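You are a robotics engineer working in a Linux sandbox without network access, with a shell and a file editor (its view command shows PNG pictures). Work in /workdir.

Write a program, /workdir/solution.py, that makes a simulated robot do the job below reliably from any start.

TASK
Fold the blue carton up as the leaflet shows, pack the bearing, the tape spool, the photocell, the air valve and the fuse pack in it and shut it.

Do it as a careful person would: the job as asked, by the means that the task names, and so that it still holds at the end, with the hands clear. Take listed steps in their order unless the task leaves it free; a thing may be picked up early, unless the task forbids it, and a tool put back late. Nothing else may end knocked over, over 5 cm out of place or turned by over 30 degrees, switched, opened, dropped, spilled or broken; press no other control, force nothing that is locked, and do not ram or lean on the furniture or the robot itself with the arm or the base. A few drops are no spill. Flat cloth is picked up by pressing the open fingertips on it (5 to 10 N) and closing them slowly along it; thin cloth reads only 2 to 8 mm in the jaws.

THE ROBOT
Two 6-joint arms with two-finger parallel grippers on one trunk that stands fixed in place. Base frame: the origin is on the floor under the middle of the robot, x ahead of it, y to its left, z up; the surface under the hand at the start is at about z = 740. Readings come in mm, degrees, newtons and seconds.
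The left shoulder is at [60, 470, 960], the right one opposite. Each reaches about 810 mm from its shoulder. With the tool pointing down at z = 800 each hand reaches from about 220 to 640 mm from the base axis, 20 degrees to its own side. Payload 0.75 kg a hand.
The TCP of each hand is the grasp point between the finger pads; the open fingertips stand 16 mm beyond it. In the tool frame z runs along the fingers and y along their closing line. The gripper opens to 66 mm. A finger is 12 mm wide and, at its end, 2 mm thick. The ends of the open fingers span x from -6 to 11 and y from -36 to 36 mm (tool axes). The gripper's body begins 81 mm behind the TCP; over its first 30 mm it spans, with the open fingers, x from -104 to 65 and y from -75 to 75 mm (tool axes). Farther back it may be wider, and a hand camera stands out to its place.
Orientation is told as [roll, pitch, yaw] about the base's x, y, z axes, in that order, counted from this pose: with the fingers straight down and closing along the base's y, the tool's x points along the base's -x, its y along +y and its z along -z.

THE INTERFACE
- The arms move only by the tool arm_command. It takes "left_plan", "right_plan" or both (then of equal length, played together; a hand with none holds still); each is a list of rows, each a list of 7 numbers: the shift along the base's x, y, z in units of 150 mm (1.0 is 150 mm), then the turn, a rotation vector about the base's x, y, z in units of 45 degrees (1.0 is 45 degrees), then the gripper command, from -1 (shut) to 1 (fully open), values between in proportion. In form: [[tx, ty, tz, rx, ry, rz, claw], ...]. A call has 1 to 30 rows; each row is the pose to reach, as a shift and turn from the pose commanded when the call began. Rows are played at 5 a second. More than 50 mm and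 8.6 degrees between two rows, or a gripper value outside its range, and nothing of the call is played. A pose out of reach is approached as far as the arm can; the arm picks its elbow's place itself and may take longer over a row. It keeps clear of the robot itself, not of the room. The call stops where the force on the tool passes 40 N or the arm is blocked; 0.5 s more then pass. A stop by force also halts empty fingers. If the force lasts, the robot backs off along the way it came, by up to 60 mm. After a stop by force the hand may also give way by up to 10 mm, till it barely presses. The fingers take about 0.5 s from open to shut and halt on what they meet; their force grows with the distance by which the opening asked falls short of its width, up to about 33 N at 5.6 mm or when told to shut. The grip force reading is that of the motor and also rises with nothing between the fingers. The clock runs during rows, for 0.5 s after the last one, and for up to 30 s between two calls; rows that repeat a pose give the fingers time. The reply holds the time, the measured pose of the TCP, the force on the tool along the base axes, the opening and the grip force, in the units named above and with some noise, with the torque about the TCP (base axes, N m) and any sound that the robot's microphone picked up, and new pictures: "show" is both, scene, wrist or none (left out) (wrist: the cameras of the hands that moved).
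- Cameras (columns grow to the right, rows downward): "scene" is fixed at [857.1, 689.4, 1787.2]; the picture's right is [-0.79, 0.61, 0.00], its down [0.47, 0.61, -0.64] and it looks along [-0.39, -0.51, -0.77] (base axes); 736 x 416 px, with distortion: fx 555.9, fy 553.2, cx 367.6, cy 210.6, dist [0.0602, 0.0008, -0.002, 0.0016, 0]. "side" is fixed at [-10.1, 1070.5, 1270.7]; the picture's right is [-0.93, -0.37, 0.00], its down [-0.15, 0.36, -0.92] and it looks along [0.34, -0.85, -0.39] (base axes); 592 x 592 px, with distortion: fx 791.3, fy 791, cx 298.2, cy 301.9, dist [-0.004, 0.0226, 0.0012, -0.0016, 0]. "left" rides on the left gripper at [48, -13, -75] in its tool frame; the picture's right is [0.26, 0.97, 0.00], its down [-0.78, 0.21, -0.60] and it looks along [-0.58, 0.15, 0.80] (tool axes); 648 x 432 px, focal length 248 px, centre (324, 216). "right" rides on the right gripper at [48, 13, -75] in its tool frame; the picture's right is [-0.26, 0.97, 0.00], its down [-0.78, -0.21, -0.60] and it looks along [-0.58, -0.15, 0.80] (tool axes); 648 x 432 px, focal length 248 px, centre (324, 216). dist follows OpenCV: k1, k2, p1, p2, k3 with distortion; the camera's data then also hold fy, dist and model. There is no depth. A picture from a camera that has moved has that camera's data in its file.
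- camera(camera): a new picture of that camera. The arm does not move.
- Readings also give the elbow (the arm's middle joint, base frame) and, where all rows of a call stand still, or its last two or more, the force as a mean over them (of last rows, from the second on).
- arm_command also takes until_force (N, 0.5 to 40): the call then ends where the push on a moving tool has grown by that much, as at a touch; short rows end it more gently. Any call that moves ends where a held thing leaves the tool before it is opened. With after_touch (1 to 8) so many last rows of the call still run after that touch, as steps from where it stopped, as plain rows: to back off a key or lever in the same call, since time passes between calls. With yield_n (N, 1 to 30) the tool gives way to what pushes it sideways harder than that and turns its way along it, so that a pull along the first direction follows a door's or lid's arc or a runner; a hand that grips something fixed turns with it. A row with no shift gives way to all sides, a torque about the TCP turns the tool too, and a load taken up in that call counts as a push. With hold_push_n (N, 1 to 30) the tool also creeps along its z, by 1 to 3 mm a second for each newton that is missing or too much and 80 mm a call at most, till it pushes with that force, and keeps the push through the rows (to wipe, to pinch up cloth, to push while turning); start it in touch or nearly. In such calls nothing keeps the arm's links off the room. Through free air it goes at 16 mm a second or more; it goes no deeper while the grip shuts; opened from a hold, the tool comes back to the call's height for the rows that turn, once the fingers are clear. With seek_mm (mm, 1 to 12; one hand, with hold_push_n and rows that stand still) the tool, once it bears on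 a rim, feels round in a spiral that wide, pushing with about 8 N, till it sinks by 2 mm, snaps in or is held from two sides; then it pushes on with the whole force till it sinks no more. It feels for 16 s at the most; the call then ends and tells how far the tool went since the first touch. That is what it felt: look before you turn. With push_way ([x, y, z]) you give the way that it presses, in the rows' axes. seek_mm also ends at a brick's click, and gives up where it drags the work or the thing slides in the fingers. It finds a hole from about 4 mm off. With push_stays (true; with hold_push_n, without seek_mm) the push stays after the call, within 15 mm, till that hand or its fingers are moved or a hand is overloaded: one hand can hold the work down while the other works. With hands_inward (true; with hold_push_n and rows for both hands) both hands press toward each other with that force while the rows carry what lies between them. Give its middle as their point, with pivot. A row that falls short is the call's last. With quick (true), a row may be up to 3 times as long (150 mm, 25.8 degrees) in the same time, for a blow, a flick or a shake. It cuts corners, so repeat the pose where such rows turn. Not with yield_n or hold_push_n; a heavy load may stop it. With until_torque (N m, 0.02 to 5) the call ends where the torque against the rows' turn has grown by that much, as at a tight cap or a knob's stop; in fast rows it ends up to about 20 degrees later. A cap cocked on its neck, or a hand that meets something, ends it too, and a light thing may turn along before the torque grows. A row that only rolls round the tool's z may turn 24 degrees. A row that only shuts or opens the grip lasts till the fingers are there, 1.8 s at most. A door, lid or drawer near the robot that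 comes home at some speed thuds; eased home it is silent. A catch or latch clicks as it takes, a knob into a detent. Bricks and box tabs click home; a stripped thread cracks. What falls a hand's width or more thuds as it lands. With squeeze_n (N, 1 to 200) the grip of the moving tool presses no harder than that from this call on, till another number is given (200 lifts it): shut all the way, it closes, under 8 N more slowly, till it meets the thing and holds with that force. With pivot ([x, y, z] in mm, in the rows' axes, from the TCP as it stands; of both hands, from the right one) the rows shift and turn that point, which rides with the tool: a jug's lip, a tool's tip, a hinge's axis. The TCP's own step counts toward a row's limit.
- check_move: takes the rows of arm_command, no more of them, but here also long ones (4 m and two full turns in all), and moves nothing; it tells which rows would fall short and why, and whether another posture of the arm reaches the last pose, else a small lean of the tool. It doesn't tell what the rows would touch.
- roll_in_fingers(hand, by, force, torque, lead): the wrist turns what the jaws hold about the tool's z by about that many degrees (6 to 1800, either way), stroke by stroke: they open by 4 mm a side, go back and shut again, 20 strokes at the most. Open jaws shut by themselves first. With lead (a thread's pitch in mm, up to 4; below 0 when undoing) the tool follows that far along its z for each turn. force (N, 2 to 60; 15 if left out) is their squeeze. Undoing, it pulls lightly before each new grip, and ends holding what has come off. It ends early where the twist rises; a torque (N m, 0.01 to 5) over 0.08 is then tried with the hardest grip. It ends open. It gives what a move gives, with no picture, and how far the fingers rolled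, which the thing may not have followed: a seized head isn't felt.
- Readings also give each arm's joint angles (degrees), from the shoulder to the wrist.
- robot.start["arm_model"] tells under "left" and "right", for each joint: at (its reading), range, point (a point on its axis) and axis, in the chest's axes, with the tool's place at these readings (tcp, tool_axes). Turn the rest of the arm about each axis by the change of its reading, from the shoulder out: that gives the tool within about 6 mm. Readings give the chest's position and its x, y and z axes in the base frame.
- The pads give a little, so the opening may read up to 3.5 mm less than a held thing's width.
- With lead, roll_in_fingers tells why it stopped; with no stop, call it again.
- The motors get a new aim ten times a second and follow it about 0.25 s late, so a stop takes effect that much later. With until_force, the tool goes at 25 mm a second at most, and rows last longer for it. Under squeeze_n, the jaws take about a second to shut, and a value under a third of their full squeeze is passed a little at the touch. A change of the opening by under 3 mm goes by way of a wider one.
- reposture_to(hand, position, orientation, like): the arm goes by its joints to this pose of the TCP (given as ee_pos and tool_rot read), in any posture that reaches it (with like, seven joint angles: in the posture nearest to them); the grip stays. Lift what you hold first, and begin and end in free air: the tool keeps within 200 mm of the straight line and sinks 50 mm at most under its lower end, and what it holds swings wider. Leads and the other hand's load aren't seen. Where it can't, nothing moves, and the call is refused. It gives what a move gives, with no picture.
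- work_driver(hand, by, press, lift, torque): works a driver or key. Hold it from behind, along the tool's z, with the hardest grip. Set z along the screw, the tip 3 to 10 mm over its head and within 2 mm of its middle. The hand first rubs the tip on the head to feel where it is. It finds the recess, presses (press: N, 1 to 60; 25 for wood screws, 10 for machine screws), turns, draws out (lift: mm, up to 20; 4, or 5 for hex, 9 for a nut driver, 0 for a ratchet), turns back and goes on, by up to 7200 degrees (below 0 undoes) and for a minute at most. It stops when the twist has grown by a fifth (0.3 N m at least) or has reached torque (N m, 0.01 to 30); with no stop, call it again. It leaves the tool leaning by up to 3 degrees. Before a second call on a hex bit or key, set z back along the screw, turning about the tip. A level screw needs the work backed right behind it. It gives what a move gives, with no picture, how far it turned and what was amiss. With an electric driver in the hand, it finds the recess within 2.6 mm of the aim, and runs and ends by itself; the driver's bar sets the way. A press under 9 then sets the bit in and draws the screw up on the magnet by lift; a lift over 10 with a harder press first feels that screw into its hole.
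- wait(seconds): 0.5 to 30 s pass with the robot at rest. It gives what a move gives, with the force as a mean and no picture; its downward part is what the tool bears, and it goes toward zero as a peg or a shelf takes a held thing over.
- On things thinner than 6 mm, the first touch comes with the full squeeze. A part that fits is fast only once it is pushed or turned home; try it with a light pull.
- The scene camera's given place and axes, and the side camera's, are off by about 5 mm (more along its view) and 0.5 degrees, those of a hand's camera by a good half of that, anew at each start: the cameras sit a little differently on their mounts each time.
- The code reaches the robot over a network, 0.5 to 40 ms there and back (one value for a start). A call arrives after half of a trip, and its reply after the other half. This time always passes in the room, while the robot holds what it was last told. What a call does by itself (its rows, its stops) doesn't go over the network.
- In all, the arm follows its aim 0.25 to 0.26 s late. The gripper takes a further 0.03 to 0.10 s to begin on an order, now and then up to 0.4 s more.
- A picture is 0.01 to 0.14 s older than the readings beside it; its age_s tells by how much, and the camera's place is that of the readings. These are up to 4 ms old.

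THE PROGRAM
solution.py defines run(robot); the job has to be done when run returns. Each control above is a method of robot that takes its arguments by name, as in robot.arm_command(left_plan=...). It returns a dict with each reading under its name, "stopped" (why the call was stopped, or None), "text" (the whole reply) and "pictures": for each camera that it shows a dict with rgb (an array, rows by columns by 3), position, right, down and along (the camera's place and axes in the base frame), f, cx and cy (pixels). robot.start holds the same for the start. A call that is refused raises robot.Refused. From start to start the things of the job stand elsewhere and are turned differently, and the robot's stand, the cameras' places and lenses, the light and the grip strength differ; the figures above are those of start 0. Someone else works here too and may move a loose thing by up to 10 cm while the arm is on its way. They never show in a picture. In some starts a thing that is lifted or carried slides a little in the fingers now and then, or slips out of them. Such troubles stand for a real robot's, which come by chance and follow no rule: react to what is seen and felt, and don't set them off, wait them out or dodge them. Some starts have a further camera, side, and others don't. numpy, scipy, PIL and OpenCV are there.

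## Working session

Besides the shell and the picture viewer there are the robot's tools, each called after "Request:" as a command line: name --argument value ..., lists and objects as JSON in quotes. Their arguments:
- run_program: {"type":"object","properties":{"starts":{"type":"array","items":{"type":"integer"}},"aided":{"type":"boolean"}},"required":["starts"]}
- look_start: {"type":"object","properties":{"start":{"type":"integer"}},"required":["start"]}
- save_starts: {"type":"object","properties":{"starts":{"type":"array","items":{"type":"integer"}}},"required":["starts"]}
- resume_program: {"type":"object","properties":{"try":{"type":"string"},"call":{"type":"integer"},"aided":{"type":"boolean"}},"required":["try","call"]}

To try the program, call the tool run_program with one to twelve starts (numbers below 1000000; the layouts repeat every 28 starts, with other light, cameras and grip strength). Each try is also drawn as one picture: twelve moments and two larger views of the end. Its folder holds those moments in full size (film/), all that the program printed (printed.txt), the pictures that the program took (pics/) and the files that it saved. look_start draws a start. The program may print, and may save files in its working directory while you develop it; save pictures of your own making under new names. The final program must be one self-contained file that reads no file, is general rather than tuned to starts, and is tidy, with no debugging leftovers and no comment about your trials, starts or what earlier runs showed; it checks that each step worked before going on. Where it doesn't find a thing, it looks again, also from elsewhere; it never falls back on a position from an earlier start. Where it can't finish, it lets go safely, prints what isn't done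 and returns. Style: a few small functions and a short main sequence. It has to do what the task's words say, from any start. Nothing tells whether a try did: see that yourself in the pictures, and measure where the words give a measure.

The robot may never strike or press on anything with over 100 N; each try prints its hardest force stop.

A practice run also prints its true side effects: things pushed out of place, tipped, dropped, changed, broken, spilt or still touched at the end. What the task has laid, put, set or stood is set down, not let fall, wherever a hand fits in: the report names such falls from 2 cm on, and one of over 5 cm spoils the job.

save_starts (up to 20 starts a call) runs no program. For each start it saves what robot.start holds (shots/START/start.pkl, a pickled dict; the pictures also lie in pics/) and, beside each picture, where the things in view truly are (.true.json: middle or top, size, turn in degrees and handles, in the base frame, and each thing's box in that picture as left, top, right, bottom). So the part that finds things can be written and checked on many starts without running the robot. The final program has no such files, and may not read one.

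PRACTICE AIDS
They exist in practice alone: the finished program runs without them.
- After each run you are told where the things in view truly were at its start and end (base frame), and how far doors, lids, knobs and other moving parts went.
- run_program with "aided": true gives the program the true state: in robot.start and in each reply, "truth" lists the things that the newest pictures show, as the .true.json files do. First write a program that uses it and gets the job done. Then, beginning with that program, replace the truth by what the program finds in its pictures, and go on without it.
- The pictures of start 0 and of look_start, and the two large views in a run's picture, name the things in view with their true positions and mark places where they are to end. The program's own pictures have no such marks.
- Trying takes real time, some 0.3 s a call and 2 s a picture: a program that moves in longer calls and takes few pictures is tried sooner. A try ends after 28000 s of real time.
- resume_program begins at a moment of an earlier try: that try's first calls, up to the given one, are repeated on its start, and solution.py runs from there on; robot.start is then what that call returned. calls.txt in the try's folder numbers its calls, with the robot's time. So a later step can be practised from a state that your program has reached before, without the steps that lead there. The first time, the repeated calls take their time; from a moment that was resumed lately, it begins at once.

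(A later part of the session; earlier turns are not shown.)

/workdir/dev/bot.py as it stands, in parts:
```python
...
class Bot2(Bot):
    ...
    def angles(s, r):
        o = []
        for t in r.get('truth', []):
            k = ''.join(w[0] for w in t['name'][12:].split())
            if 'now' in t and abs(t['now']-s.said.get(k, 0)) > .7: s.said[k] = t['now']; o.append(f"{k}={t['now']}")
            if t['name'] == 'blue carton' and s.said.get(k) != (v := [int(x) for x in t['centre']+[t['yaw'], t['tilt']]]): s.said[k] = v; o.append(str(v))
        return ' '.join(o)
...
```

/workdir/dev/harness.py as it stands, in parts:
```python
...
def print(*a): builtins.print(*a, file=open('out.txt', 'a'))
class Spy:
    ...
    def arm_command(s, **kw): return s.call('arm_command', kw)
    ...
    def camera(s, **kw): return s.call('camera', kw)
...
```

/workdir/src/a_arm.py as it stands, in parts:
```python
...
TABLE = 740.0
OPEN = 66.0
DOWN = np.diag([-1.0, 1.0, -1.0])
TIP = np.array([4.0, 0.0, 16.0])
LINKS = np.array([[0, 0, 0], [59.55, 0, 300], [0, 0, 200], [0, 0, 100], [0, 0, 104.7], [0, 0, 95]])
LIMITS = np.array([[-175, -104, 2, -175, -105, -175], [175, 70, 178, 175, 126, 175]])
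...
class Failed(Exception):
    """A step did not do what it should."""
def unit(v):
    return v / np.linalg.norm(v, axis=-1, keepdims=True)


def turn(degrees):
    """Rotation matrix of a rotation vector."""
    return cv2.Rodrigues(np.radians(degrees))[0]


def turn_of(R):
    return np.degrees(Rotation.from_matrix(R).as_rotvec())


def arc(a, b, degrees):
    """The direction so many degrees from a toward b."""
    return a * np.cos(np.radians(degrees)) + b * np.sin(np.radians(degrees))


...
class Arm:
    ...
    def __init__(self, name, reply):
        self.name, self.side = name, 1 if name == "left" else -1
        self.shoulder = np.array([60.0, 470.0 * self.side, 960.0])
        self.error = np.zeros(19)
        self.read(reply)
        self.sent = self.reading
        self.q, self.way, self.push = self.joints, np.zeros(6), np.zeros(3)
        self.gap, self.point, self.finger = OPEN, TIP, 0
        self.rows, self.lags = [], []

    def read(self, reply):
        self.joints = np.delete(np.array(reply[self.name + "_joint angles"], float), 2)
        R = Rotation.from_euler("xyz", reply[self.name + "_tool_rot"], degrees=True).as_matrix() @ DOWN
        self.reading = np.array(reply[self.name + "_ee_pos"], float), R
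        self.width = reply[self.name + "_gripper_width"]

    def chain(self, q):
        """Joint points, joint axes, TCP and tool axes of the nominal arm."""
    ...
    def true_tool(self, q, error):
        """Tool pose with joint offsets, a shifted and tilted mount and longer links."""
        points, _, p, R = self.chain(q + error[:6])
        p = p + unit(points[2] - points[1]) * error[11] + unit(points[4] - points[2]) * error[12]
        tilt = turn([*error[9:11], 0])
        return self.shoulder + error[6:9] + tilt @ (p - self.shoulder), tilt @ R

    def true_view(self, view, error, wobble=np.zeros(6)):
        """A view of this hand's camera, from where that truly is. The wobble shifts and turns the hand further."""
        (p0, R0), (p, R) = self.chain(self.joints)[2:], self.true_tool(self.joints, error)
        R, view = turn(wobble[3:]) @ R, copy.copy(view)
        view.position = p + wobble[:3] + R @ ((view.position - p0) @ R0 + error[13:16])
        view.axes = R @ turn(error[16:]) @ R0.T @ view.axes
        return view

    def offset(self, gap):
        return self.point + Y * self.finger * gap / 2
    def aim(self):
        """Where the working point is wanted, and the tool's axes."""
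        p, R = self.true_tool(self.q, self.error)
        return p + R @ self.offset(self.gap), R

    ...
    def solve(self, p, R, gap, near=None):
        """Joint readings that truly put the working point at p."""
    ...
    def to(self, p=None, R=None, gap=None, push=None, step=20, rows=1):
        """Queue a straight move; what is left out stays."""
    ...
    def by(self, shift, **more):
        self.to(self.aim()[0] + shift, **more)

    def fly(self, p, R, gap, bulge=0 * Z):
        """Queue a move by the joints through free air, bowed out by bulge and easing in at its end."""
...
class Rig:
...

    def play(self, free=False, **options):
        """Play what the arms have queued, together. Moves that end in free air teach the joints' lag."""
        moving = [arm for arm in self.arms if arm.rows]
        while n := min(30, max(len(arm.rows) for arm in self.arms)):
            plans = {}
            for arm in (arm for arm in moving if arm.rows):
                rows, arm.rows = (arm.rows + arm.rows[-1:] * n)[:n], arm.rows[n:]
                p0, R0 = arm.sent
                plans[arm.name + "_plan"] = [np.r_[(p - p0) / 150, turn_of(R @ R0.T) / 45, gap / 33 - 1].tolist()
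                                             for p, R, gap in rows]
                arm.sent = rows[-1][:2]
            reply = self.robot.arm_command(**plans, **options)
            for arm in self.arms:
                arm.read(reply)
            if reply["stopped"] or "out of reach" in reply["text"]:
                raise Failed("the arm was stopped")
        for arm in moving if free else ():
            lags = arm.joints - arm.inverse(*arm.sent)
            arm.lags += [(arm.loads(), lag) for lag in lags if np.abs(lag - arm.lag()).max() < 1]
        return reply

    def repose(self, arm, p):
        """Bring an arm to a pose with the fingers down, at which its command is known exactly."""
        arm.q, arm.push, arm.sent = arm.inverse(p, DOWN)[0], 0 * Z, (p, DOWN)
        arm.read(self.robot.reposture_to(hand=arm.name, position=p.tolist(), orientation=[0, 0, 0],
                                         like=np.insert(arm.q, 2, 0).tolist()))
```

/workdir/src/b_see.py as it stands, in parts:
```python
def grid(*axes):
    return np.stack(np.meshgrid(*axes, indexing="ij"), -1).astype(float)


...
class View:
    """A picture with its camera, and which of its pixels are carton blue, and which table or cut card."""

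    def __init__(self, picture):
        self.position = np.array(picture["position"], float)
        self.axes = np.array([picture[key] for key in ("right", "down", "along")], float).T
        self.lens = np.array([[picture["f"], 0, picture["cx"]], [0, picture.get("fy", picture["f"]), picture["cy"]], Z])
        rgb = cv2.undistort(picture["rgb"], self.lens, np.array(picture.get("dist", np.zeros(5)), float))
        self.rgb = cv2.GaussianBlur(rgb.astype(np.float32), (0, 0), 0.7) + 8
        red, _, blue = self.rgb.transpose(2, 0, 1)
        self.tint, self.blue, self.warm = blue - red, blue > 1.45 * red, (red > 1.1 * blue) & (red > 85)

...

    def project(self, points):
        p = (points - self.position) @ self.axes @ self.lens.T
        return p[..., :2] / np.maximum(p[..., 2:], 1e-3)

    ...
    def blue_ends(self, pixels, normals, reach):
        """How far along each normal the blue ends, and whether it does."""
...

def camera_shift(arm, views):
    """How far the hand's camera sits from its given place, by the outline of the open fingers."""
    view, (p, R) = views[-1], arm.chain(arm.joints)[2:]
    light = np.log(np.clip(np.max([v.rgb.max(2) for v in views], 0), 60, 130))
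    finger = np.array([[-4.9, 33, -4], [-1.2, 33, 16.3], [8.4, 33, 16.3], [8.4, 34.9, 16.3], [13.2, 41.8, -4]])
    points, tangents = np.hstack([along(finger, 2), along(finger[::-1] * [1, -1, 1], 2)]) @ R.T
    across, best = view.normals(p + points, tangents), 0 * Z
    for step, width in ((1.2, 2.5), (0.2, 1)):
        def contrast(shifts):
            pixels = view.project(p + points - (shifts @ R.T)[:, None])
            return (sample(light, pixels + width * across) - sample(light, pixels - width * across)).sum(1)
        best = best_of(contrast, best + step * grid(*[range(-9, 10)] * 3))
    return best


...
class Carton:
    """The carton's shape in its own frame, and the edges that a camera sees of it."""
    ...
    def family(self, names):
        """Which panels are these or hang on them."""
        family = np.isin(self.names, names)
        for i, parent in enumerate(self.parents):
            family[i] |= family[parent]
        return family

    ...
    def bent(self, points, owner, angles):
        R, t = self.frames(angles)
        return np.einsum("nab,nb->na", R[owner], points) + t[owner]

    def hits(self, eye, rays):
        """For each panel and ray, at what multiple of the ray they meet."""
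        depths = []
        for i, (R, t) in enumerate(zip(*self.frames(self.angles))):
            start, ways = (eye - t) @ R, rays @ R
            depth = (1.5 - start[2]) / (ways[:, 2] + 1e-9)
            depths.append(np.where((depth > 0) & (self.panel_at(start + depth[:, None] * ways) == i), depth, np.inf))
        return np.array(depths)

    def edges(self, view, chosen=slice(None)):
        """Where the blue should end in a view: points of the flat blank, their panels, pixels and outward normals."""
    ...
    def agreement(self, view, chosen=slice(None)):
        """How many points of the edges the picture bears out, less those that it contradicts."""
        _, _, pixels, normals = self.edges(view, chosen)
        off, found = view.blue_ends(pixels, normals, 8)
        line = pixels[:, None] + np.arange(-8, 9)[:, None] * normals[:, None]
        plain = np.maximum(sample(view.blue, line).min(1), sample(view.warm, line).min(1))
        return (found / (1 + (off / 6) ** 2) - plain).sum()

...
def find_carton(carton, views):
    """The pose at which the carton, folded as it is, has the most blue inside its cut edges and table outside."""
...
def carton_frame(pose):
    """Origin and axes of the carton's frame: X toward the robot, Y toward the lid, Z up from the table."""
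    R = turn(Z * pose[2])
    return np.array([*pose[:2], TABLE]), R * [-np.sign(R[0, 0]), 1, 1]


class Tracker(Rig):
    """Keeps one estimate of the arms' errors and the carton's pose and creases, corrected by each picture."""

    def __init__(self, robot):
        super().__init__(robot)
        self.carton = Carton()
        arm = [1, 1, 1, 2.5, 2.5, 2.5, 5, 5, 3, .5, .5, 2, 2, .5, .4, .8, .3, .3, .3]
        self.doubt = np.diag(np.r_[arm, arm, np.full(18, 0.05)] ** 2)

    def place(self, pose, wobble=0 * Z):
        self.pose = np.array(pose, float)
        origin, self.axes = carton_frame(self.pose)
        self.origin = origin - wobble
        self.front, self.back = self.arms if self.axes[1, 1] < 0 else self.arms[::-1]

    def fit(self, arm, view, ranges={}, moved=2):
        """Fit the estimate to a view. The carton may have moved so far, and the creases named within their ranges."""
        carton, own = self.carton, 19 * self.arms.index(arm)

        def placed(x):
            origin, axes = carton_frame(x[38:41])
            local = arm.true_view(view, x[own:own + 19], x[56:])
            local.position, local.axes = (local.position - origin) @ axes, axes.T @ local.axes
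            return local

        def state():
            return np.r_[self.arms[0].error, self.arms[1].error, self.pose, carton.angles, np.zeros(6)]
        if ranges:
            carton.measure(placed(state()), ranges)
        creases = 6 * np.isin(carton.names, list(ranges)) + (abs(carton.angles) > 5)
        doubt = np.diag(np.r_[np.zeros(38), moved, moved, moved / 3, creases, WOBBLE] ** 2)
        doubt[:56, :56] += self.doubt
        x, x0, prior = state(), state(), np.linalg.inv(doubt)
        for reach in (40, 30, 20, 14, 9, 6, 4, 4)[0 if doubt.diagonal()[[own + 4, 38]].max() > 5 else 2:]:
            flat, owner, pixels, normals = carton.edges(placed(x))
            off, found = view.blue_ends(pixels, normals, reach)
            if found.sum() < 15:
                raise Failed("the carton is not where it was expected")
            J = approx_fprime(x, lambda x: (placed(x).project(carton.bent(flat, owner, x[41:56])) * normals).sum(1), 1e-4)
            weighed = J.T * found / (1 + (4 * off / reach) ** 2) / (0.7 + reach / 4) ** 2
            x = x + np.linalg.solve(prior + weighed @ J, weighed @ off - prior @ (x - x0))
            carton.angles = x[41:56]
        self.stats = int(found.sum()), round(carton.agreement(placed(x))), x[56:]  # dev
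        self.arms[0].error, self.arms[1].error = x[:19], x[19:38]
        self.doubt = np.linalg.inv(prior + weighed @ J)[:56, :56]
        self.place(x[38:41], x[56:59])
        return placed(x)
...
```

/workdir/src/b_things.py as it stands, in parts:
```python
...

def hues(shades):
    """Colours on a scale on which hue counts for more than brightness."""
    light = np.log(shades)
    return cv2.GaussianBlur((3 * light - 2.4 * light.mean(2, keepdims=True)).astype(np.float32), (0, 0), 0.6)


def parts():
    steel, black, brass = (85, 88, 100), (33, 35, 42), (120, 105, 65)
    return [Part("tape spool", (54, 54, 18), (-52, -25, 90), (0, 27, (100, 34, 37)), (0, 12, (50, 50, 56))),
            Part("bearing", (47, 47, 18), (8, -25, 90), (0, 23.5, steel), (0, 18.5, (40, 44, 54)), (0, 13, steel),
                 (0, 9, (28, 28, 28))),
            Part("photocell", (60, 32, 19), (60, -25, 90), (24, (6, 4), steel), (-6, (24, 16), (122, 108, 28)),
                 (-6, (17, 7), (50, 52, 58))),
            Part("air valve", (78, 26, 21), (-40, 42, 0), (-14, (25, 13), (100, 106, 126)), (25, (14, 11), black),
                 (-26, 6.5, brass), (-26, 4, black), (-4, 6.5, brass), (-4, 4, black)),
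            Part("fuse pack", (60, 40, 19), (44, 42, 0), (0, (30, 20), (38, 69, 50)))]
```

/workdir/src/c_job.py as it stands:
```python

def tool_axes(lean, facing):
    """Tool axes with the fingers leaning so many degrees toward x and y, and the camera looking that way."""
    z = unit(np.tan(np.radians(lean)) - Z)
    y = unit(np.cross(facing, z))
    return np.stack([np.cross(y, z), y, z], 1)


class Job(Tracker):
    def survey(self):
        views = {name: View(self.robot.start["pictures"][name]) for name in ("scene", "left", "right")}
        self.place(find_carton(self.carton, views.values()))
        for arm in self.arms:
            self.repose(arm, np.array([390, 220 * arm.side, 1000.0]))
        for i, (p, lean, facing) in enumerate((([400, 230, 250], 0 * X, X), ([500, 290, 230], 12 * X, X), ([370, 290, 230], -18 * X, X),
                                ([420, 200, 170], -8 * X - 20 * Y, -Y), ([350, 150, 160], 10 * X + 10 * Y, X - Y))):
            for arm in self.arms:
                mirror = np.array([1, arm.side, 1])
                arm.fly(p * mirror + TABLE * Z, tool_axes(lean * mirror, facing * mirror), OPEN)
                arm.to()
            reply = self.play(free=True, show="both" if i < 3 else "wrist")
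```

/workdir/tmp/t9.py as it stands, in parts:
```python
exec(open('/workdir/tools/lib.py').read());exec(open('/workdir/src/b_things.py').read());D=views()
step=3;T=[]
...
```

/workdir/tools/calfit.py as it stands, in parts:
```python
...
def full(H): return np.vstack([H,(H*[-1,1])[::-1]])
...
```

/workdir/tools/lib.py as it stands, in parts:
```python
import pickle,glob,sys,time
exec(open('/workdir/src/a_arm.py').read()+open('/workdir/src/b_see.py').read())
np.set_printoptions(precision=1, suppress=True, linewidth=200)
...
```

View /workdir/tmp/m.png

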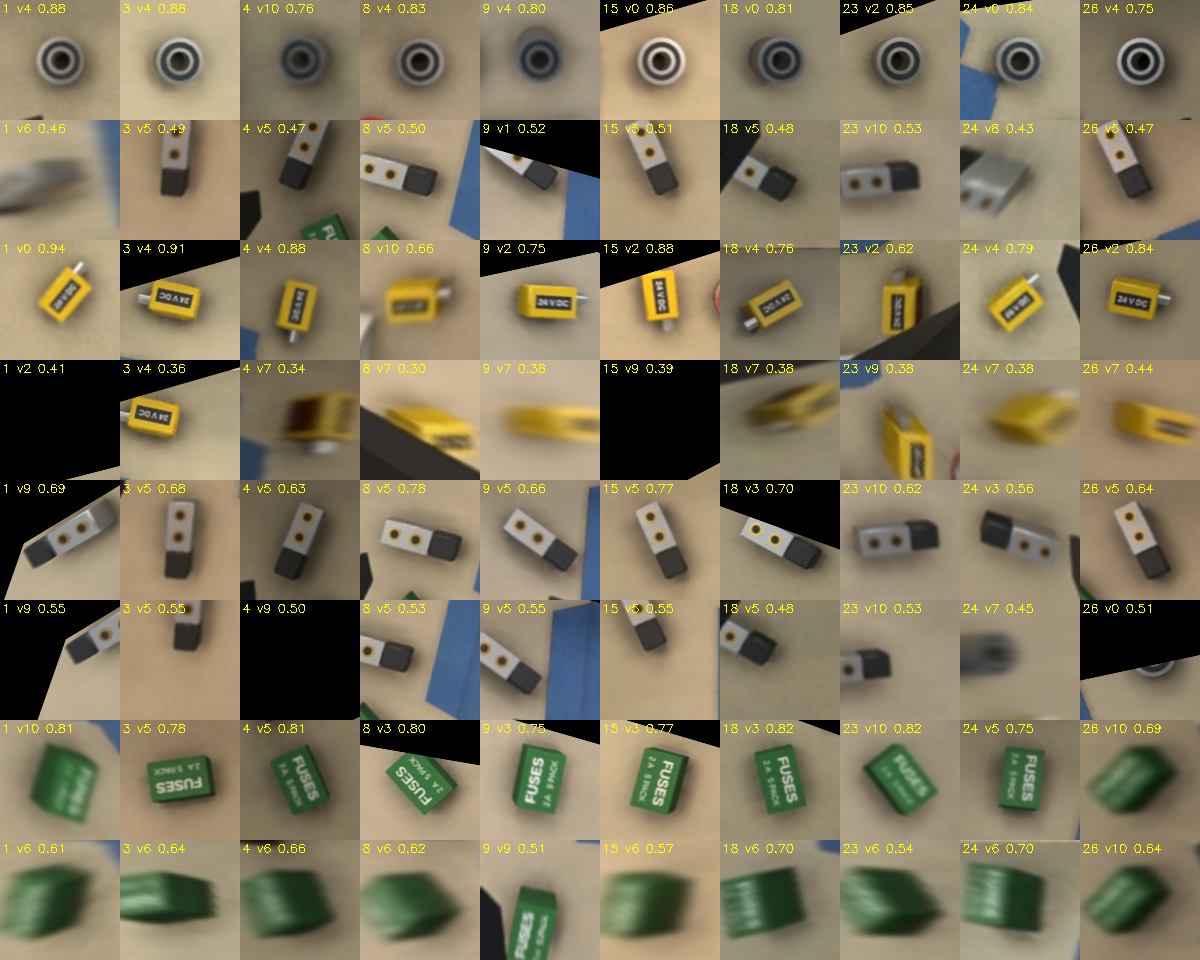

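```bash
cd /workdir && python3 - <<'E'
def sub(f,*pairs):
    s=open(f).read()
    for a,b in pairs:
        assert s.count(a)==1,(f,a)
        s=s.replace(a,b)
    open(f,'w').write(s)
open('tools/sub.py','w').write('''def sub(f,*pairs):
    f='/workdir/'+f;s=open(f).read()
    for a,b in pairs:
        assert s.count(a)==1,(f,s.count(a),a)
        s=s.replace(a,b)
    open(f,'w').write(s)
def func(f,name,new):
    import re
    f='/workdir/'+f;s=open(f).read();m=re.search(r'^( *)def '+name+r'\\(.*\\n(?:\\1 .*\\n|\\n(?=\\1 ))*',s,re.M);assert m,name
    open(f,'w').write(s[:m.start()]+new.lstrip('\\n')+s[m.end():])
''')
exec(open('tools/sub.py').read())
func('src/a_arm.py','true_view','''
    def true_view(self, view, error, wobble=np.zeros(6)):
        """A view of this hand's camera, from where that truly is. The wobble shifts and turns the hand further."""
        (p0, R0), (p, R) = self.chain(view.joints)[2:], self.true_tool(view.joints, error)
        R, view = turn(wobble[3:]) @ R, copy.copy(view)
        view.position = p + wobble[:3] + R @ ((view.position - p0) @ R0 + error[13:16])
        view.axes = R @ turn(error[16:]) @ R0.T @ view.axes
        return view
''')
sub('src/a_arm.py',('''        self.sent = self.reading
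        self.q, self.way, self.push = self.joints, np.zeros(6), np.zeros(3)
        self.gap, self.point, self.finger = OPEN, TIP, 0
        self.rows, self.lags = [], []
''','''        self.halt()
        self.gap, self.point, self.finger, self.lags = OPEN, TIP, 0, []

    def halt(self):
        """Drop what is queued, and go on from where the arm is."""
        self.sent, self.q, self.way, self.push, self.rows = self.reading, self.joints, np.zeros(6), 0 * Z, []
'''),('''                raise Failed("the arm was stopped")
        for arm in moving if free else ():
''','''                for arm in moving:
                    arm.halt()
                raise Failed(reply["stopped"] or "out of reach")
        for arm in (arm for arm in moving if free and not arm.push.any()):
'''),('''            reply = self.robot.arm_command(**plans, **options)
''','''            last = not any(arm.rows for arm in moving)
            reply = self.robot.arm_command(**plans, show=show if last else "none", **options)
'''),('def play(self, free=False, **options)','def play(self, free=False, show="none", **options)'))
sub('src/b_see.py',('''    def __init__(self, picture):
''','''    def __init__(self, reply, arm=None):
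        picture = reply["pictures"][arm.name if arm else "scene"]
        self.arm, self.joints = arm, arm and arm.joints
'''),('''def camera_shift(arm, views):''','def camera_shift(view, other):'),
('''    view, (p, R) = views[-1], arm.chain(arm.joints)[2:]
    light = np.log(np.clip(np.max([v.rgb.max(2) for v in views], 0), 60, 130))''','''    p, R = view.arm.chain(view.joints)[2:]
    light = np.log(np.clip(np.maximum(view.rgb, other.rgb).max(2), 60, 130))'''),
('''        """Which panels are these or hang on them."""''','''        """Which panels are these or hang on them, apart from the ears, which bend easily."""'''),
('family[i] |= family[parent]','family[i] |= family[parent] and not self.names[i].endswith(" ear")'),
('''    def hits(self, eye''','''    def height(self, a, b):
        """How high the carton stands near the way from a to b."""
        points = self.bent(self.points, self.owner, self.angles)
        near = np.linalg.norm(points[:, None, :2] - np.linspace(a, b, 15)[:, :2], axis=2).min(1) < 60
        return points[near, 2].max(initial=0)

    def hits(self, eye'''))
func('src/b_see.py','measure','''
    def measure(self, views, ranges):
        """Set the creases named to those of their angles that agree best with the views."""
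        chosen = self.family(list(ranges))[self.owner]
        creases = [self.names.index(name) for name in ranges]
        before, trials, scores = self.angles[creases], grid(*ranges.values()).reshape(-1, len(ranges)), []
        for trial in trials:
            self.angles[creases] = trial
            scores.append(sum(self.agreement(view, chosen) for view in views) - abs(trial - before).sum() / 50)
        self.angles[creases] = trials[np.argmax(scores)]
''')
s=open('src/b_see.py').read();s=s[:s.index('class Tracker')]+'''class Tracker(Rig):
    """Keeps one estimate of the arms' errors and the carton's pose and creases, corrected by each picture."""

    def __init__(self, robot):
        super().__init__(robot)
        self.carton, self.watched = Carton(), []
        arm = [1, 1, 1, 2.5, 2.5, 2.5, 5, 5, 3, .5, .5, 2, 2, .5, .4, .8, .3, .3, .3]
        self.doubt = np.diag(np.r_[arm, arm, np.full(18, 0.05)] ** 2)
        self.place([400, 0, 180])

    def place(self, pose, wobble=0 * Z):
        self.pose = np.array(pose, float)
        origin, self.axes = carton_frame(self.pose)
        self.origin = origin - wobble
        self.front, self.back = self.arms if self.axes[1, 1] < 0 else self.arms[::-1]

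    def state(self):
        return np.r_[self.arms[0].error, self.arms[1].error, self.pose, self.carton.angles, np.zeros(6)]

    def placed(self, view, state):
        """A hand's view in the carton's frame."""
        origin, axes = carton_frame(state[38:41])
        view = view.arm.true_view(view, state[19 * self.arms.index(view.arm):][:19], state[56:])
        view.position, view.axes = (view.position - origin) @ axes, axes.T @ view.axes
        return view

    def measure(self, views):
        for ranges in self.watched:
            self.carton.measure([self.placed(view, self.state()) for view in views], ranges)

    def fit(self, view, moved):
        """Fit the estimate to a view, if that shows the carton, which may have moved so far."""
        carton, x, x0 = copy.copy(self.carton), self.state(), self.state()
        creases = 6 * np.isin(carton.names, sum(map(list, self.watched), [])) + (abs(carton.angles) > 5)
        doubt = np.diag(np.r_[np.zeros(38), moved, moved, moved / 3, creases, [0.8] * 3, [0.2] * 3] ** 2)
        doubt[:56, :56] += self.doubt
        prior = np.linalg.inv(doubt)
        for reach in (40, 30, 20, 14, 9, 6, 4, 4)[0 if doubt.diagonal()[[4, 23, 40]].max() > 2 else 2:]:
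            flat, owner, pixels, normals = carton.edges(self.placed(view, x))
            off, found = view.blue_ends(pixels, normals, reach)
            if found.sum() < 15:
                self.stats = int(found.sum()), 0, x[56:]  # dev
                return False
            J = approx_fprime(x, lambda x: (self.placed(view, x).project(carton.bent(flat, owner, x[41:56]))
                                            * normals).sum(1), 1e-4)
            weighed = J.T * found / (1 + (4 * off / reach) ** 2) / (0.7 + reach / 4) ** 2
            x = x + np.linalg.solve(prior + weighed @ J, weighed @ off - prior @ (x - x0))
            carton.angles = x[41:56]
        self.stats = int(found.sum()), round(carton.agreement(self.placed(view, x))), x[56:]  # dev
        if carton.agreement(self.placed(view, x)) < 0.5 * found.sum():
            return False
        self.arms[0].error, self.arms[1].error, self.carton.angles = x[:19], x[19:38], x[41:56]
        self.doubt = np.linalg.inv(prior + weighed @ J)[:56, :56]
        self.place(x[38:41], x[56:59])
        return True
'''
open('src/b_see.py','w').write(s)
open('src/b_things.py','w').write('''

def hues(shades):
    """Colours on a scale on which hue counts for more than brightness."""
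    light = np.log(shades)
    return cv2.GaussianBlur((3 * light - 2.4 * light.mean(2, keepdims=True)).astype(np.float32), (0, 0), 0.6)


def likeness(image, stencil):
    """At each place, the mean of how well the pattern and how well the colours match."""
    misfit = cv2.matchTemplate(image, stencil, cv2.TM_SQDIFF) / (stencil ** 2).sum()
    return (cv2.matchTemplate(image, stencil, cv2.TM_CCOEFF_NORMED) + 1 - misfit) / 2


class Part:
    """A part to pack. Its top is told by patches: x, radius or half sizes, and colour in percent of the table's."""

    def __init__(self, name, size, slot, *patches):
        self.name, self.slot, self.patches = name, np.array(slot, float), patches
        self.length, self.width, self.height = size
        self.round, self.place, self.yaw = self.length == self.width, None, 0

    def stencil(self, yaw, step):
        n = int((self.length / 2 + 9) / step)
        x, y = np.moveaxis(step * grid(*[range(-n, n + 1)] * 2) @ turn(Z * yaw)[:2, :2], 2, 0)
        colours = np.full((*x.shape, 3), 85.0)
        for middle, half, colour in self.patches:
            if np.isscalar(half):
                colours[np.hypot(x - middle, y) < half] = colour
            else:
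                colours[(abs(x - middle) < half[0]) & (abs(y) < half[1])] = colour
        return hues(colours / 100)

    def match(self, view, middle, half, step, yaws):
        """Score, place and yaw of what is most like the part about the middle. A steep view scores more."""
        places = grid(*(m + np.arange(-h, h, step) for m, h in zip(middle, half)), [TABLE])[:, :, 0]
        pixels = view.project(places + self.height * Z).astype(np.float32)
        top = hues(cv2.remap(view.shades, pixels, None, cv2.INTER_LINEAR, borderValue=(0.9, 0.9, 0.9)))
        scores = np.dstack([likeness(top, self.stencil(yaw, step)) for yaw in (yaws[:1] if self.round else yaws)])
        (i, j, k), n = np.unravel_index(scores.argmax(), scores.shape), (len(top) - len(scores)) // 2
        place = places[i + n, j + n]
        return scores.max() * (0.6 + 0.4 * unit(view.position - place)[2]), place, yaws[k]

    def find(self, views, middle, half):
        """Whether the views show the part about the middle. If so, its place and yaw are noted."""
        found = [(*self.match(view, middle, half, 3, range(0, 360, 15)), view) for view in views]
        _, place, yaw, view = max(found, key=lambda match: match[0])
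        score, place, yaw = self.match(view, place, (60, 60), 1, range(yaw - 16, yaw + 17, 2))
        self.score = score  # dev
        if score > 0.45:
            self.place, self.yaw = place, yaw
        return score > 0.45


def parts():
    steel, black, brass = (85, 88, 100), (33, 35, 42), (120, 105, 65)
    return [Part("bearing", (47, 47, 18), (8, -25, 90),
                 (0, 23.5, steel), (0, 18.5, (40, 44, 54)), (0, 13, steel), (0, 9, (28, 28, 28))),
            Part("tape spool", (54, 54, 18), (-52, -25, 90), (0, 27, (100, 34, 37)), (0, 12, (50, 50, 56))),
            Part("photocell", (60, 32, 19), (60, -25, 90),
                 (24, (6, 4), steel), (-6, (24, 16), (122, 108, 28)), (-6, (17, 7), (50, 52, 58))),
            Part("air valve", (78, 26, 21), (-40, 42, 0), (-14, (25, 13), (100, 106, 126)), (25, (14, 11), black),
                 (-26, 6.5, brass), (-26, 4, black), (-4, 6.5, brass), (-4, 4, black)),
            Part("fuse pack", (60, 40, 19), (44, 42, 0), (0, (30, 20), (38, 69, 50)))]
''')
open('src/c_hands.py','w').write('''

def tool_axes(lean, facing):
    """Tool axes with the fingers leaning so many degrees toward x and y, and the camera looking that way."""
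    z = unit(np.tan(np.radians(lean)) - Z)
    y = unit(np.cross(facing, z))
    return np.stack([np.cross(y, z), y, z], 1)


class Hands(Tracker):
    """Basic moves, given in the carton's frame."""

    def at(self, p):
        return self.origin + self.axes @ p

    def local(self, p):
        return (p - self.origin) @ self.axes

    def tool(self, lean, facing):
        return tool_axes(self.axes @ lean, self.axes @ facing)

    def other(self, arm):
        return self.arms[arm is self.arms[0]]

    def inward(self, arm):
        return Y if arm is self.front else -Y

    def use(self, arm, R, out=0 * Z):
        """Work with the lower corner of the fingertip on the side toward out, or of both."""
        arm.point = TIP + X * np.clip(-40 * R[2, 0], -5.5, 5.5)
        arm.finger = np.sign(R[:, 1] @ self.axes @ out)

    def move(self, arm, p=None, push=None, **more):
        arm.to(None if p is None else self.at(p), push=None if push is None else self.axes @ push, **more)

    def shove(self, arm, p, push, **more):
        """Move with a push on the card, which the other hand, holding it, meets."""
        self.move(arm, p, push, **more)
        holder = self.other(arm)
        self.move(holder, push=push * [-0.5, -0.5, 0] + holder.push * Z, rows=max(1, len(arm.rows) - len(holder.rows)))

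    def rise(self, arm, height=80):
        if arm.push.any():
            arm.to(push=0 * Z)
        arm.by(Z * max(0, TABLE + height - arm.aim()[0][2]), step=25)

    def hover(self, arm, p, R, gap=OPEN, out=0 * Z, bow=1):
        """Fly to p, over the parts and whatever of the carton stands in between."""
        start, R0 = self.local(arm.aim()[0]), arm.aim()[1]
        height = max(self.carton.height(start, p) + 24, 45)
        self.rise(arm, height)
        self.use(arm, R, out)
        bow = min(bow, np.linalg.norm((p - start)[:2]) / 150 + np.linalg.norm(turn_of(R @ R0.T)) / 90)
        arm.fly(self.at(p + Z * max(0, height - p[2])), R, gap, bow * (50 * arm.side * Y + 40 * Z))
        self.move(arm, p)

    def park(self, arm):
        inward = self.inward(arm)
        self.hover(arm, 50 * Y - 280 * inward + 130 * Z, self.tool(10 * inward, inward))

    def hold(self, arm, p, lean, facing, force=20):
        """Press the card down with shut fingers."""
        self.hover(arm, p + 45 * Z, self.tool(lean, facing), 0)
        self.play(free=True)
        self.move(arm, p + 12 * Z)
        self.move(arm, p + 4 * Z, rows=2)
        self.move(arm, push=-force * Z, rows=2)
        self.play()

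    def view(self, arm):
        return View(self.play(free=True, show="wrist"), arm)

    def look(self, arm, moved=2):
        """Finish the moves queued, and measure the carton with this hand's camera."""
        view = self.view(arm)
        self.measure([view])
        if not self.fit(view, moved):
            raise Failed("the carton is not as it was expected")
''')
open('src/d_pack.py','w').write('''

class Packer(Hands):
    """Finds the things, and moves the parts."""

    def __init__(self, robot):
        super().__init__(robot)
        self.parts = parts()

    def look_round(self):
        """Views of the table from several places of both hands."""
        views, extra = [], self.carton.height(0 * Y, 300 * Y) / 2
        for arm in self.arms:
            self.repose(arm, np.array([390, 220 * arm.side, TABLE + 260]))
        for p, lean, facing in (([400, 230, 250], 0 * X, X), ([500, 290, 230], 12 * X, X),
                                ([370, 290, 230], -18 * X, X), ([420, 200, 170 + extra], -8 * X - 20 * Y, -Y),
                                ([350, 150, 160 + extra], 10 * X + 10 * Y, X - Y)):
            for arm in self.arms:
                mirror = np.array([1, arm.side, 1])
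                self.use(arm, DOWN)
                arm.fly(p * mirror + TABLE * Z, tool_axes(lean * mirror, facing * mirror), OPEN)
                arm.to()
            reply = self.play(free=True, show="wrist")
            views += [View(reply, arm) for arm in self.arms]
        return views

    def survey(self):
        """Find the carton and the parts afresh."""
        views = self.look_round()
        scene = View(self.robot.camera(camera="scene"))
        for view, other in zip(views[:2], views[2:]):
            if not view.arm.error.any():
                view.arm.error[13:16] = camera_shift(view, other)
        self.place(find_carton(self.carton, [scene] + [view.true() for view in views]))
        self.doubt[38:41, 38:41] += np.diag([15, 15, 3]) ** 2
        self.measure(views)
        if sum(self.fit(view, 0) for view in views) < 3:
            raise Failed("the carton is not to be seen")
        for part in self.parts:
            part.find([scene] + [view.true() for view in views], (490, 0), (340, 660))

    def arm_for(self, place):
        return self.arms[int(place[1] < 0)]

    def lean_for(self, place):
        """How the fingers must lean to reach a place on the table."""
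        out = (place - self.arm_for(place).shoulder) * [1, 1, 0]
        return unit(out) * np.interp(np.linalg.norm(out), [580, 640, 675, 725], [0, 15, 26, 46])

    def spot(self, part):
        """Bring a hand over the part, wherever that lies by now, and return that arm."""
        for _ in range(4):
            if part.place is None:
                break
            arm, place, lean = self.arm_for(part.place), part.place, self.lean_for(part.place)
            facing = unit((place - arm.shoulder) * [1, 1, 0])
            if not part.round:
                facing = arc(X, Y, part.yaw) * np.sign(arc(X, Y, part.yaw) @ facing)
            R = tool_axes(lean, facing)
            self.hover(arm, self.local(place - 70 * R[:, 2]), R)
            if not part.find([self.view(arm).true()], place, (170, 170)):
                break
            askew = 0 if part.round else abs(np.cross(facing, arc(X, Y, part.yaw))[2])
            if np.linalg.norm(part.place - place) < 8 and askew < 0.08:
                return arm
        raise Failed(f"the {part.name} is not to be seen")

    def pick(self, arm, part):
        gap = min(OPEN, part.width + 18)
        low = 3.5 + abs(arm.aim()[1][2, 1]) * gap / 2
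        arm.to(part.place + (low + 24) * Z, gap=gap)
        arm.to(part.place + low * Z, step=10)
        arm.to()
        arm.to(gap=0, rows=3)
        self.play()
        if arm.width < 12:
            raise Failed(f"the fingers missed the {part.name}")
        return low

    def put(self, arm, part, p, R):
        """Carry the part low, set it down at p and see where it lies."""
        self.hover(arm, p + 45 * Z, R, 0, bow=0)
        self.play()
        if arm.width < 12:
            raise Failed(f"the {part.name} has slipped out")
        p = p + (arm.aim()[0] - arm.tip()) * [1, 1, 0] @ self.axes
        self.move(arm, p + 12 * Z)
        self.move(arm, p, rows=2)
        self.play()
        arm.to(gap=min(OPEN, arm.width + 8))
        arm.to(rows=2)
        arm.to(self.at(p) - 75 * R[:, 2], step=15)
        arm.to(gap=OPEN, rows=2)
        if not part.find([self.view(arm).true()], self.at(p), (70, 70)):
            raise Failed(f"the {part.name} is not where it was put")

    def work_pose(self, forward=0):
        """Where both hands reach the carton, or so much toward its front from there."""
        return np.array([393, self.front.side * (10 + forward), 180 * round(self.pose[2] / 180)])

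    def in_the_way(self, places, radius):
        """Which places the blank passes on its way to the work pose, or the hands need there."""
        hit = False
        for k in np.linspace(0, 1, 6):
            origin, axes = carton_frame(self.pose + k * (self.work_pose() - self.pose))
            beyond = abs((places - origin) @ axes - 68 * Y) - [145, 254, 99]
            hit = hit | (beyond.max(-1) < radius + 20 * k)
        return hit

    def set_aside(self, arm, part):
        """Move the part under this hand to the nearest free place that is easy to reach."""
        places = grid(range(330, 510, 15), arm.side * np.arange(250, 480, 15), [TABLE]).reshape(-1, 3)
        cost = np.linalg.norm(places - part.place, axis=1) + 2000 * self.in_the_way(places, part.length / 2 + 15)
        for other in self.parts:
            if other is not part:
                cost += 20 * np.maximum(0, 100 - np.linalg.norm(places - other.place, axis=1))
        low = self.pick(arm, part)
        self.put(arm, part, self.local(places[cost.argmin()] + low * Z), arm.aim()[1])

    def clear_room(self):
        for part in self.parts:
            if part.place is None:
                raise Failed(f"the {part.name} is not to be seen")
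        for part in self.parts:
            if self.in_the_way(part.place, part.length / 2):
                self.set_aside(self.spot(part), part)

    def packed(self, part):
        return (abs(self.local(part.place))[:2] < [83, 63]).all()

    def pack(self, part):
        self.park(self.other(self.arm_for(part.place)))
        arm = self.spot(part)
        if np.linalg.norm(self.lean_for(part.place)) > 3:
            self.set_aside(arm, part)
            arm = self.spot(part)
        self.pick(arm, part)
        self.put(arm, part, part.slot * [1, 1, 0] + 6.5 * Z, self.tool(0 * X, arc(-X, self.inward(arm), part.slot[2])))
        if not self.packed(part):
            raise Failed(f"the {part.name} lies outside")
''')
open('src/e_job.py','w').write('''

def wall_tip(wall, roll):
    """Where a fingertip lies behind the end of the front wall, raised and rolled over by these angles."""
    inner = wall + roll
    return (-81.6 * Y + 2.5 * Z + 48 * arc(-Y, Z, wall) + 6.7 * arc(-Y, Z, wall + roll / 2) + 46.4 * arc(-Y, Z, inner)
            + np.interp(inner, [100, 220], [5, 1.5]) * arc(-Y, Z, inner - 90) - 11 * arc(-Y, Z, max(inner, 85)))


def on_lid(wall, lid, along_lid, flap=0, along_flap=0):
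    """A point on the outside of the lid or its flap, with the creases at these angles."""
    return (81.6 * Y + 1.5 * Z + 48.1 * arc(Y, Z, wall) + along_lid * arc(Y, Z, wall + lid)
            + along_flap * arc(Y, Z, wall + lid + flap) + 1.5 * arc(Y, Z, wall + lid + flap - 90))


def lid_tip(wall, lid):
    """Where a fingertip lies behind the end of the lid."""
    return on_lid(wall, lid, 154) + Z - 18 * arc(Y, Z, max(wall + lid, 48))


class Job(Packer):
    """The folding. Each step looks first and does what is still missing, so it can be repeated."""

    def drag(self):
        spots, start, goal = {self.front: -40 * Y, self.back: 200 * Y}, self.pose, self.work_pose()
        facings = {arm: unit(self.inward(arm) - 0.8 * X) for arm in spots}
        for arm, p in spots.items():
            self.move(arm, p + 4.5 * Z, step=14)
            self.move(arm, push=-12 * Z, rows=2)
        self.play()
        spots = {arm: self.local(arm.tip()) for arm in spots}
        for pose in np.linspace(start, goal, int(abs(goal - start) @ [1, 1, 2] / 10) + 2):
            self.place(pose)
            for arm, p in spots.items():
                self.move(arm, p, -6 * Z, R=self.tool(10 * facings[arm], facings[arm]))
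        for _ in range(2):
            self.play()
            for arm, p in spots.items():
                arm.by((self.at(p) - arm.tip()) * [1, 1, 0], step=10, rows=2)
        self.play()
        for arm in spots:
            arm.to(arm.tip(), rows=2)

    def centre_blank(self):
        for tries in range(4):
            for arm, p in ((self.front, -40 * Y), (self.back, 200 * Y)):
                facing = unit(self.inward(arm) - 0.8 * X)
                self.hover(arm, p + 90 * Z, self.tool(10 * facing, facing), 20, bow=0)
            reply = self.play(free=True, show="wrist")
            if not (self.fit(View(reply, self.front), 12) and self.fit(View(reply, self.back), 0)):
                raise Failed("the blank is not where it was expected")
            if (abs(self.pose - self.work_pose()) < [7, 12, 3]).all():
                return
            self.drag()
        raise Failed("the blank does not slide")

    def sweep(self, arm, hinge, out, width, top, press):
        """Turn a panel up with one fingertip, which bites on its cut edge and then rolls round it."""
        edge = hinge + width * out + Z
        self.move(arm, edge + 6 * out + 20 * Z)
        self.move(arm, edge + 6 * out, step=10)
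        self.move(arm, push=-8 * Z, rows=2)
        self.play()
        edge[2] = self.local(arm.tip())[2]
        self.shove(arm, edge, -3 * Z - BITE * out, rows=5)
        self.shove(arm, edge, -1 * Z - BITE * out, rows=2)
        self.play()
        slack = self.local(arm.tip()) - edge

        def tip(angle):
            return (edge + slack * max(0, 1 - angle / 90) + width * (arc(out, Z, angle) - out)
                    + np.interp(angle, [50, 90], [0, 1]) * (1.5 * arc(out, Z, angle - 90) - 4 * arc(out, Z, angle)))
        for angle in [*range(0, 24, 4), *np.linspace(24, top, (top - 24) // 7 + 1)]:
            turning = 220 / width * min(1, angle / 13) + np.interp(angle, [130, 150, 165], [0, 0.7 * press, press])
            biting = np.interp(angle, [45, 85, 110], [BITE, -2, 0])
            self.shove(arm, tip(angle), turning * arc(Z, -out, min(angle, 155)) - biting * arc(out, Z, angle),
                       gap=np.interp(angle, [50, 100], [OPEN, 30]))
        self.play()
        self.shove(arm, tip(0.8 * top), -biting / 2 * arc(out, Z, top))
        for angle in (0.65 * top, 0.5 * top):
            self.shove(arm, tip(angle), 0 * Z)
        self.move(arm, tip(0.5 * top) + 10 * out)

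    def fold(self, arm, name, hinge, out, width, R, top, wanted, press=0):
        """Pry a panel up and bend it over, until it springs back no farther than to the angle wanted."""
        for _ in range(8):
            self.hover(arm, hinge + (width + 6) * out + 72 * Z, R, out=out)
            self.look(arm)
            angle = sum(self.carton[crease] for crease in self.watched[0])
            if angle >= wanted:
                return
            self.sweep(arm, hinge, out, width, 45 if angle < 14 and top > 90 else top, press)
            self.carton[name] = wanted
        raise Failed(f"the {name} does not stay up")

    def side_tool(self, arm, out):
        return self.tool(-8 * out + (22 if out[0] > 0 else 40) * self.inward(arm), self.inward(arm))

    def hold_base(self, arm):
        self.park(self.other(arm))
        self.play(free=True)
        if arm is self.front:
            self.hold(arm, -10 * Y - 10 * X, 42 * Y + 8 * X, Y)
        else:
            self.hold(arm, 40 * Y, -40 * Y, -Y)

    def fold_sides(self):
        self.hold_base(self.front)
        for where, out in SIDES:
            self.watched = [{where + " side": range(0, 109, 6)}, {where + " front ear": range(-60, 13, 6)},
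                            {where + " back ear": range(-60, 13, 6)}]
            self.fold(self.back, where + " side", 96.5 * out + 40 * Y, out, 48.2, self.side_tool(self.back, out),
                      top=168, wanted=72, press=17)

    def fold_ear(self, arm, where, out):
        end, name = -self.inward(arm), f"{where} {'front' if arm is self.front else 'back'} ear"
        self.watched = [{where + " side": range(54, 103, 8), name: range(-60, 115, 6)}]

        def tip(angle):
            return 97 * out + 78.3 * end + 46 * arc(end, -out, angle) + 3 * arc(out, end, angle) + 11 * Z
        for _ in range(4):
            self.hover(arm, tip(0) + 65 * Z, self.side_tool(arm, out), out=out)
            self.look(arm)
            if self.carton[name] > 72:
                return
            start = max(self.carton[name] - 35, -70)
            self.move(arm, tip(start) + 60 * Z)
            self.move(arm, tip(start))
            for angle in np.linspace(start, 163, int((163 - start) / 10)):
                self.move(arm, tip(angle), 1.5 * arc(-out, -end, angle), gap=np.interp(angle, [90, 130], [OPEN, 20]))
            self.play()
            for angle in np.linspace(163, 75, 6):
                self.move(arm, tip(angle), 0 * Z)
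            self.carton[name] = 85
        raise Failed(f"the {name} does not stay in")

    def right_side(self, arm, out):
        self.hover(arm, 135 * out - 30 * Y + 34 * Z, self.side_tool(arm, out), out=out)
        self.move(arm, 98 * out - 30 * Y + 36 * Z, -2 * out, step=10)
        self.play()
        self.move(arm, 120 * out - 30 * Y + 40 * Z, 0 * Z)

    def fold_ears(self, end):
        arm = getattr(self, end)
        if not self.other(arm).push.any():
            self.hold_base(self.other(arm))
        for where, out in SIDES[::-1]:
            self.fold_ear(arm, where, out)
            if end == "front" and self.carton[where + " side"] < 78:
                self.right_side(arm, out)
                self.fold_ear(arm, where, out)

    def wall_tool(self, lean):
        return self.tool(lean * Y - 10 * X, -X)

    def roll_wall(self, arm):
        """From under its end, raise the front wall and roll it over the ears."""
        self.hover(arm, wall_tip(10, 0) - 15 * Y, self.wall_tool(22), 0, Y)
        for wall, roll in np.linspace((10, 0), (80, 20), 10):
            push = 3 * arc(Z, Y, wall + roll) - np.interp(wall, [30, 60], [8, 0]) * arc(-Y, Z, wall)
            self.shove(arm, wall_tip(wall, roll), push, rows=3 if wall == 10 else 1)
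        for roll in range(30, 181, 5):
            wall = np.interp(roll, [20, 60, 180], [80, 87, 90])
            p = wall_tip(wall, roll)
            self.shove(arm, p, 8 * arc(Z, Y, min(180, wall + roll + 25)) * (roll < 165),
                       R=self.wall_tool(np.interp(roll, [30, 130], [22, 0])), gap=p[1] + 83 + (180 - roll) / 15)
        self.shove(arm, None, 0 * Z, gap=0, rows=2)

    def latch_wall(self, arm):
        """Pinch the foot of the doubled wall and rock it, so that its tabs find their slots."""
        self.shove(arm, -60 * Y + 12 * Z, 0 * Z, R=self.wall_tool(-12), gap=30, rows=3)
        self.use(arm, arm.aim()[1])
        self.move(arm, -77 * Y + 10 * Z, gap=0, rows=3)
        for lean in (-12, -6, 0, 6, 0, -6):
            self.move(arm, R=self.wall_tool(lean), rows=3)
            self.play()
        arm.to(gap=40, rows=3)

    def fold_front(self):
        arm = self.front
        if not self.back.push.any():
            self.hold_base(self.back)
        self.watched = [{"front wall": range(0, 91, 10), "wall top": range(0, 91, 45), "inner wall": range(0, 101, 10)}]
        self.fold(arm, "inner wall", -131 * Y, -Y, 51.7, self.wall_tool(12), top=60, wanted=16)
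        self.roll_wall(arm)
        self.play()
        self.latch_wall(arm)
        self.carton["front wall"] = self.carton["wall top"] = self.carton["inner wall"] = 90
        self.hover(arm, -110 * Y + 80 * Z, self.wall_tool(0))
        self.look(arm)
        if self.carton["front wall"] < 84:
            raise Failed("the front wall has not latched")

    def pull_forward(self):
        """Pull the tray by its front wall, until both hands reach the lid."""
        arm, self.watched = self.front, [{where + " side": range(70, 101, 5)} for where, _ in SIDES]
        self.park(self.back)
        self.hover(arm, -78 * Y + 25 * Z, self.tool(0 * X, -X), 30)
        arm.to(gap=0, rows=3)
        self.play()
        self.place(self.work_pose(65))
        self.move(arm, -78 * Y + 25 * Z, R=self.tool(0 * X, -X), step=12)
        arm.to(rows=2)
        arm.to(gap=30, rows=3)
        self.rise(arm, 110)
        arm.to(gap=OPEN, rows=2)
        self.look(arm, moved=8)

    def fold_lid_edges(self):
        self.park(self.back)
        self.hold(self.front, 205 * Y, 40 * Y - 8 * X, Y)
        for where, out in SIDES:
            self.watched = [{where + " wing": range(0, 121, 6)}]
            self.fold(self.back, where + " wing", 92 * out + 250 * Y, out, 39.4, self.tool(-8 * out - 42 * Y, -Y),
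                      top=175, wanted=84)
        self.watched = [{"flap": range(0, 121, 6)}]
        self.fold(self.back, "flap", 282.9 * Y - 40 * X, Y, 39.5, self.tool(8 * X - 15 * Y, -X), top=125, wanted=55)

    def raise_back(self):
        """Tip the lid up by the root of its flap, then get under it and stand the back wall up."""
        arm, R = self.back, self.tool(-42 * Y, -X)
        self.watched = [{"back wall": range(0, 61, 6), "lid": range(0, 43, 3)}]
        self.hold(self.front, -10 * Y, 30 * Y + 6 * X, -X, 17)
        for _ in range(5):
            self.hover(arm, 325 * Y + 75 * Z, R, out=Y)
            self.look(arm)
            if self.carton["back wall"] > 25:
                return
            if self.carton["lid"] < 10:
                self.move(arm, 315 * Y + 5 * Z)
                for lid in np.linspace(0, 40, 8):
                    self.shove(arm, on_lid(0, lid, 153.2, 67, 4), arc(Z, -Y, lid) - 10 * arc(Y, Z, lid), rows=1 if lid else 6)
                self.shove(arm, lid_tip(0, 18) + 25 * Y + 20 * Z, 0 * Z)
                continue
            self.move(arm, lid_tip(0, self.carton["lid"]) + 25 * Y)
            for wall in np.linspace(0, 90, 14):
                push = 1.5 * arc(Z, -Y, wall + 25) - np.interp(wall, [10, 40], [5, 0]) * arc(Y, Z, wall + 15)
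                self.shove(arm, lid_tip(wall, min(30, 14 + wall)), push, rows=1 if wall else 3, step=30)
            self.play()
            for wall in np.linspace(90, 20, 8):
                self.shove(arm, lid_tip(wall, 5 + wall / 4), 0 * Z, step=30)
            self.move(arm, 325 * Y + 75 * Z)
            self.carton["back wall"] = 40
        raise Failed("the back wall does not come up")

    def shut_lid(self):
        front, back = self.front, self.back
        self.park(back)
        self.hover(front, -100 * Y + 90 * Z, self.tool(25 * Y, Y))
        self.look(front)
        self.hold(front, -80 * Y + 48 * Z - 60 * X, 52 * Y - 5 * X, Y, 9)
        self.hover(back, 325 * Y + 120 * Z, self.tool(-42 * Y, -X), out=Y)
        self.move(back, 20 * X + lid_tip(20, 10))
        for wall, lid in np.linspace((35, 14), (75, 45), 8):
            self.move(back, 20 * X + lid_tip(wall, lid), arc(Z, -Y, wall + lid), step=30)
        for wall, lid, r in np.linspace((80, 52, 130), (87, 64, 55), 6):
            self.move(back, 20 * X + on_lid(wall, lid, r), 150 / r * arc(Z, -Y, wall + lid), step=30)
        self.play()
        back.finger = -back.finger
        self.move(back, 20 * X + on_lid(88, 66, 110), R=self.tool(-17 * Y, -X))
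        self.move(back, 20 * X + on_lid(88, 66, 42))
        self.move(back, R=self.tool(-34 * Y, -X), rows=2)
        self.move(back, 20 * X + on_lid(88, 66, 53))
        self.peek()  # dev
        self.move(front, push=0 * Z)
        self.move(front, -110 * Y + 85 * Z - 60 * X)
        self.hover(front, on_lid(88, 70, 153.2, 60, 20) - 25 * Y, self.tool(45 * Y, -X), 0)
        self.move(back, 20 * X + on_lid(88, 72, 55), R=self.tool(-30 * Y, -X), rows=2)
        self.carton["back wall"], self.carton["lid"] = 88, 72
        self.watched = [{"back wall": range(70, 95, 4), "lid": range(45, 97, 3)}, {"flap": range(50, 101, 6)}]
        self.peek()  # dev
        for flap in range(60, 111, 10):
            self.move(front, on_lid(88, 72, 153.2, flap, 20), (flap - 60) / 6 * arc(Y, Z, 250 + flap))
        self.peek()  # dev
        for lid in range(74, 83, 2):
            self.move(front, on_lid(88, lid, 153.2, 182 - lid, 20))
            self.move(back, 20 * X + on_lid(88, lid, 55), R=self.tool((lid - 102) * Y, -X))
        self.peek()  # dev
        self.move(front, -95 * Y + 70 * Z, 0 * Z, rows=3)
        self.play()
        self.move(back, 20 * X + on_lid(90, 91, 55), -10 * Z, R=self.tool(-15 * Y, -X), rows=4)
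        self.peek()  # dev
        self.move(front, -95 * Y + 95 * Z)
        self.move(front, -55 * Y + 95 * Z)
        self.move(front, -55 * Y + 50 * Z, -8 * Z)
        self.play()
        self.rise(back, 120)
        self.play()
        self.carton["lid"], self.carton["flap"] = 93, 87
        self.park(back)
        self.park(front)
        self.look(front, moved=6)
        if self.carton["back wall"] + self.carton["lid"] < 176:
            raise Failed("the lid has sprung open")

    def steps(self):
        return ([("clear room for the blank", self.clear_room), ("bring the blank within reach", self.centre_blank),
                 ("fold the sides up", self.fold_sides)]
                + [(f"fold the {end} ears in", functools.partial(self.fold_ears, end)) for end in ("back", "front")]
                + [("fold and latch the front wall", self.fold_front), ("pull the tray forward", self.pull_forward),
                   ("fold the lid's wings and flap", self.fold_lid_edges), ("fold the back wall up", self.raise_back)]
                + [(f"pack the {part.name}", functools.partial(self.pack, part)) for part in self.parts]
                + [("shut the lid", self.shut_lid)])
''')
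sub('src/b_see.py',('''    def project(self, points):''','''    def true(self):
        return self.arm.true_view(self, self.arm.error)

    def project(self, points):'''))
sub('src/a_arm.py',('OPEN = 66.0\n','OPEN = 66.0\nBITE = 15.0\nSIDES = ("near", X), ("far", -X)\n'))
E
cat tools/st.py; python3 - <<'E'
import pickle,glob
L=pickle.load(open(glob.glob('/workdir/runs/046*')[0]+'/log.pkl','rb'))
for t in L[-1]['r']['truth'][:3]: print(t)
E
```

```text
import pickle,sys,zlib,base64,glob,numpy as np
L=pickle.load(open(glob.glob(f'/workdir/runs/{sys.argv[1]}*/log.pkl')[0],'rb'));e=[e for e in L[1:] if e['n']==int(sys.argv[2])][0]
print('STATE =',base64.b64encode(zlib.compress(e['state'])))
{'name': 'blue carton', 'centre': [392.0, 85.0, 741.0], 'size': [193.0, 163.0, 3.0], 'yaw': -179.0, 'tilt': 0, 'foot_top_z': [740.0, 743.0]}
{'name': 'bearing', 'centre': [374.0, 360.0, 749.0], 'size': [47.0, 47.0, 18.0], 'yaw': -137.0, 'tilt': 0, 'foot_top_z': [740.0, 758.0]}
{'name': 'blue carton inside', 'top': [393.0, 83.0, 743.0], 'size': [166.0, 126.0], 'yaw': -179.0}
```

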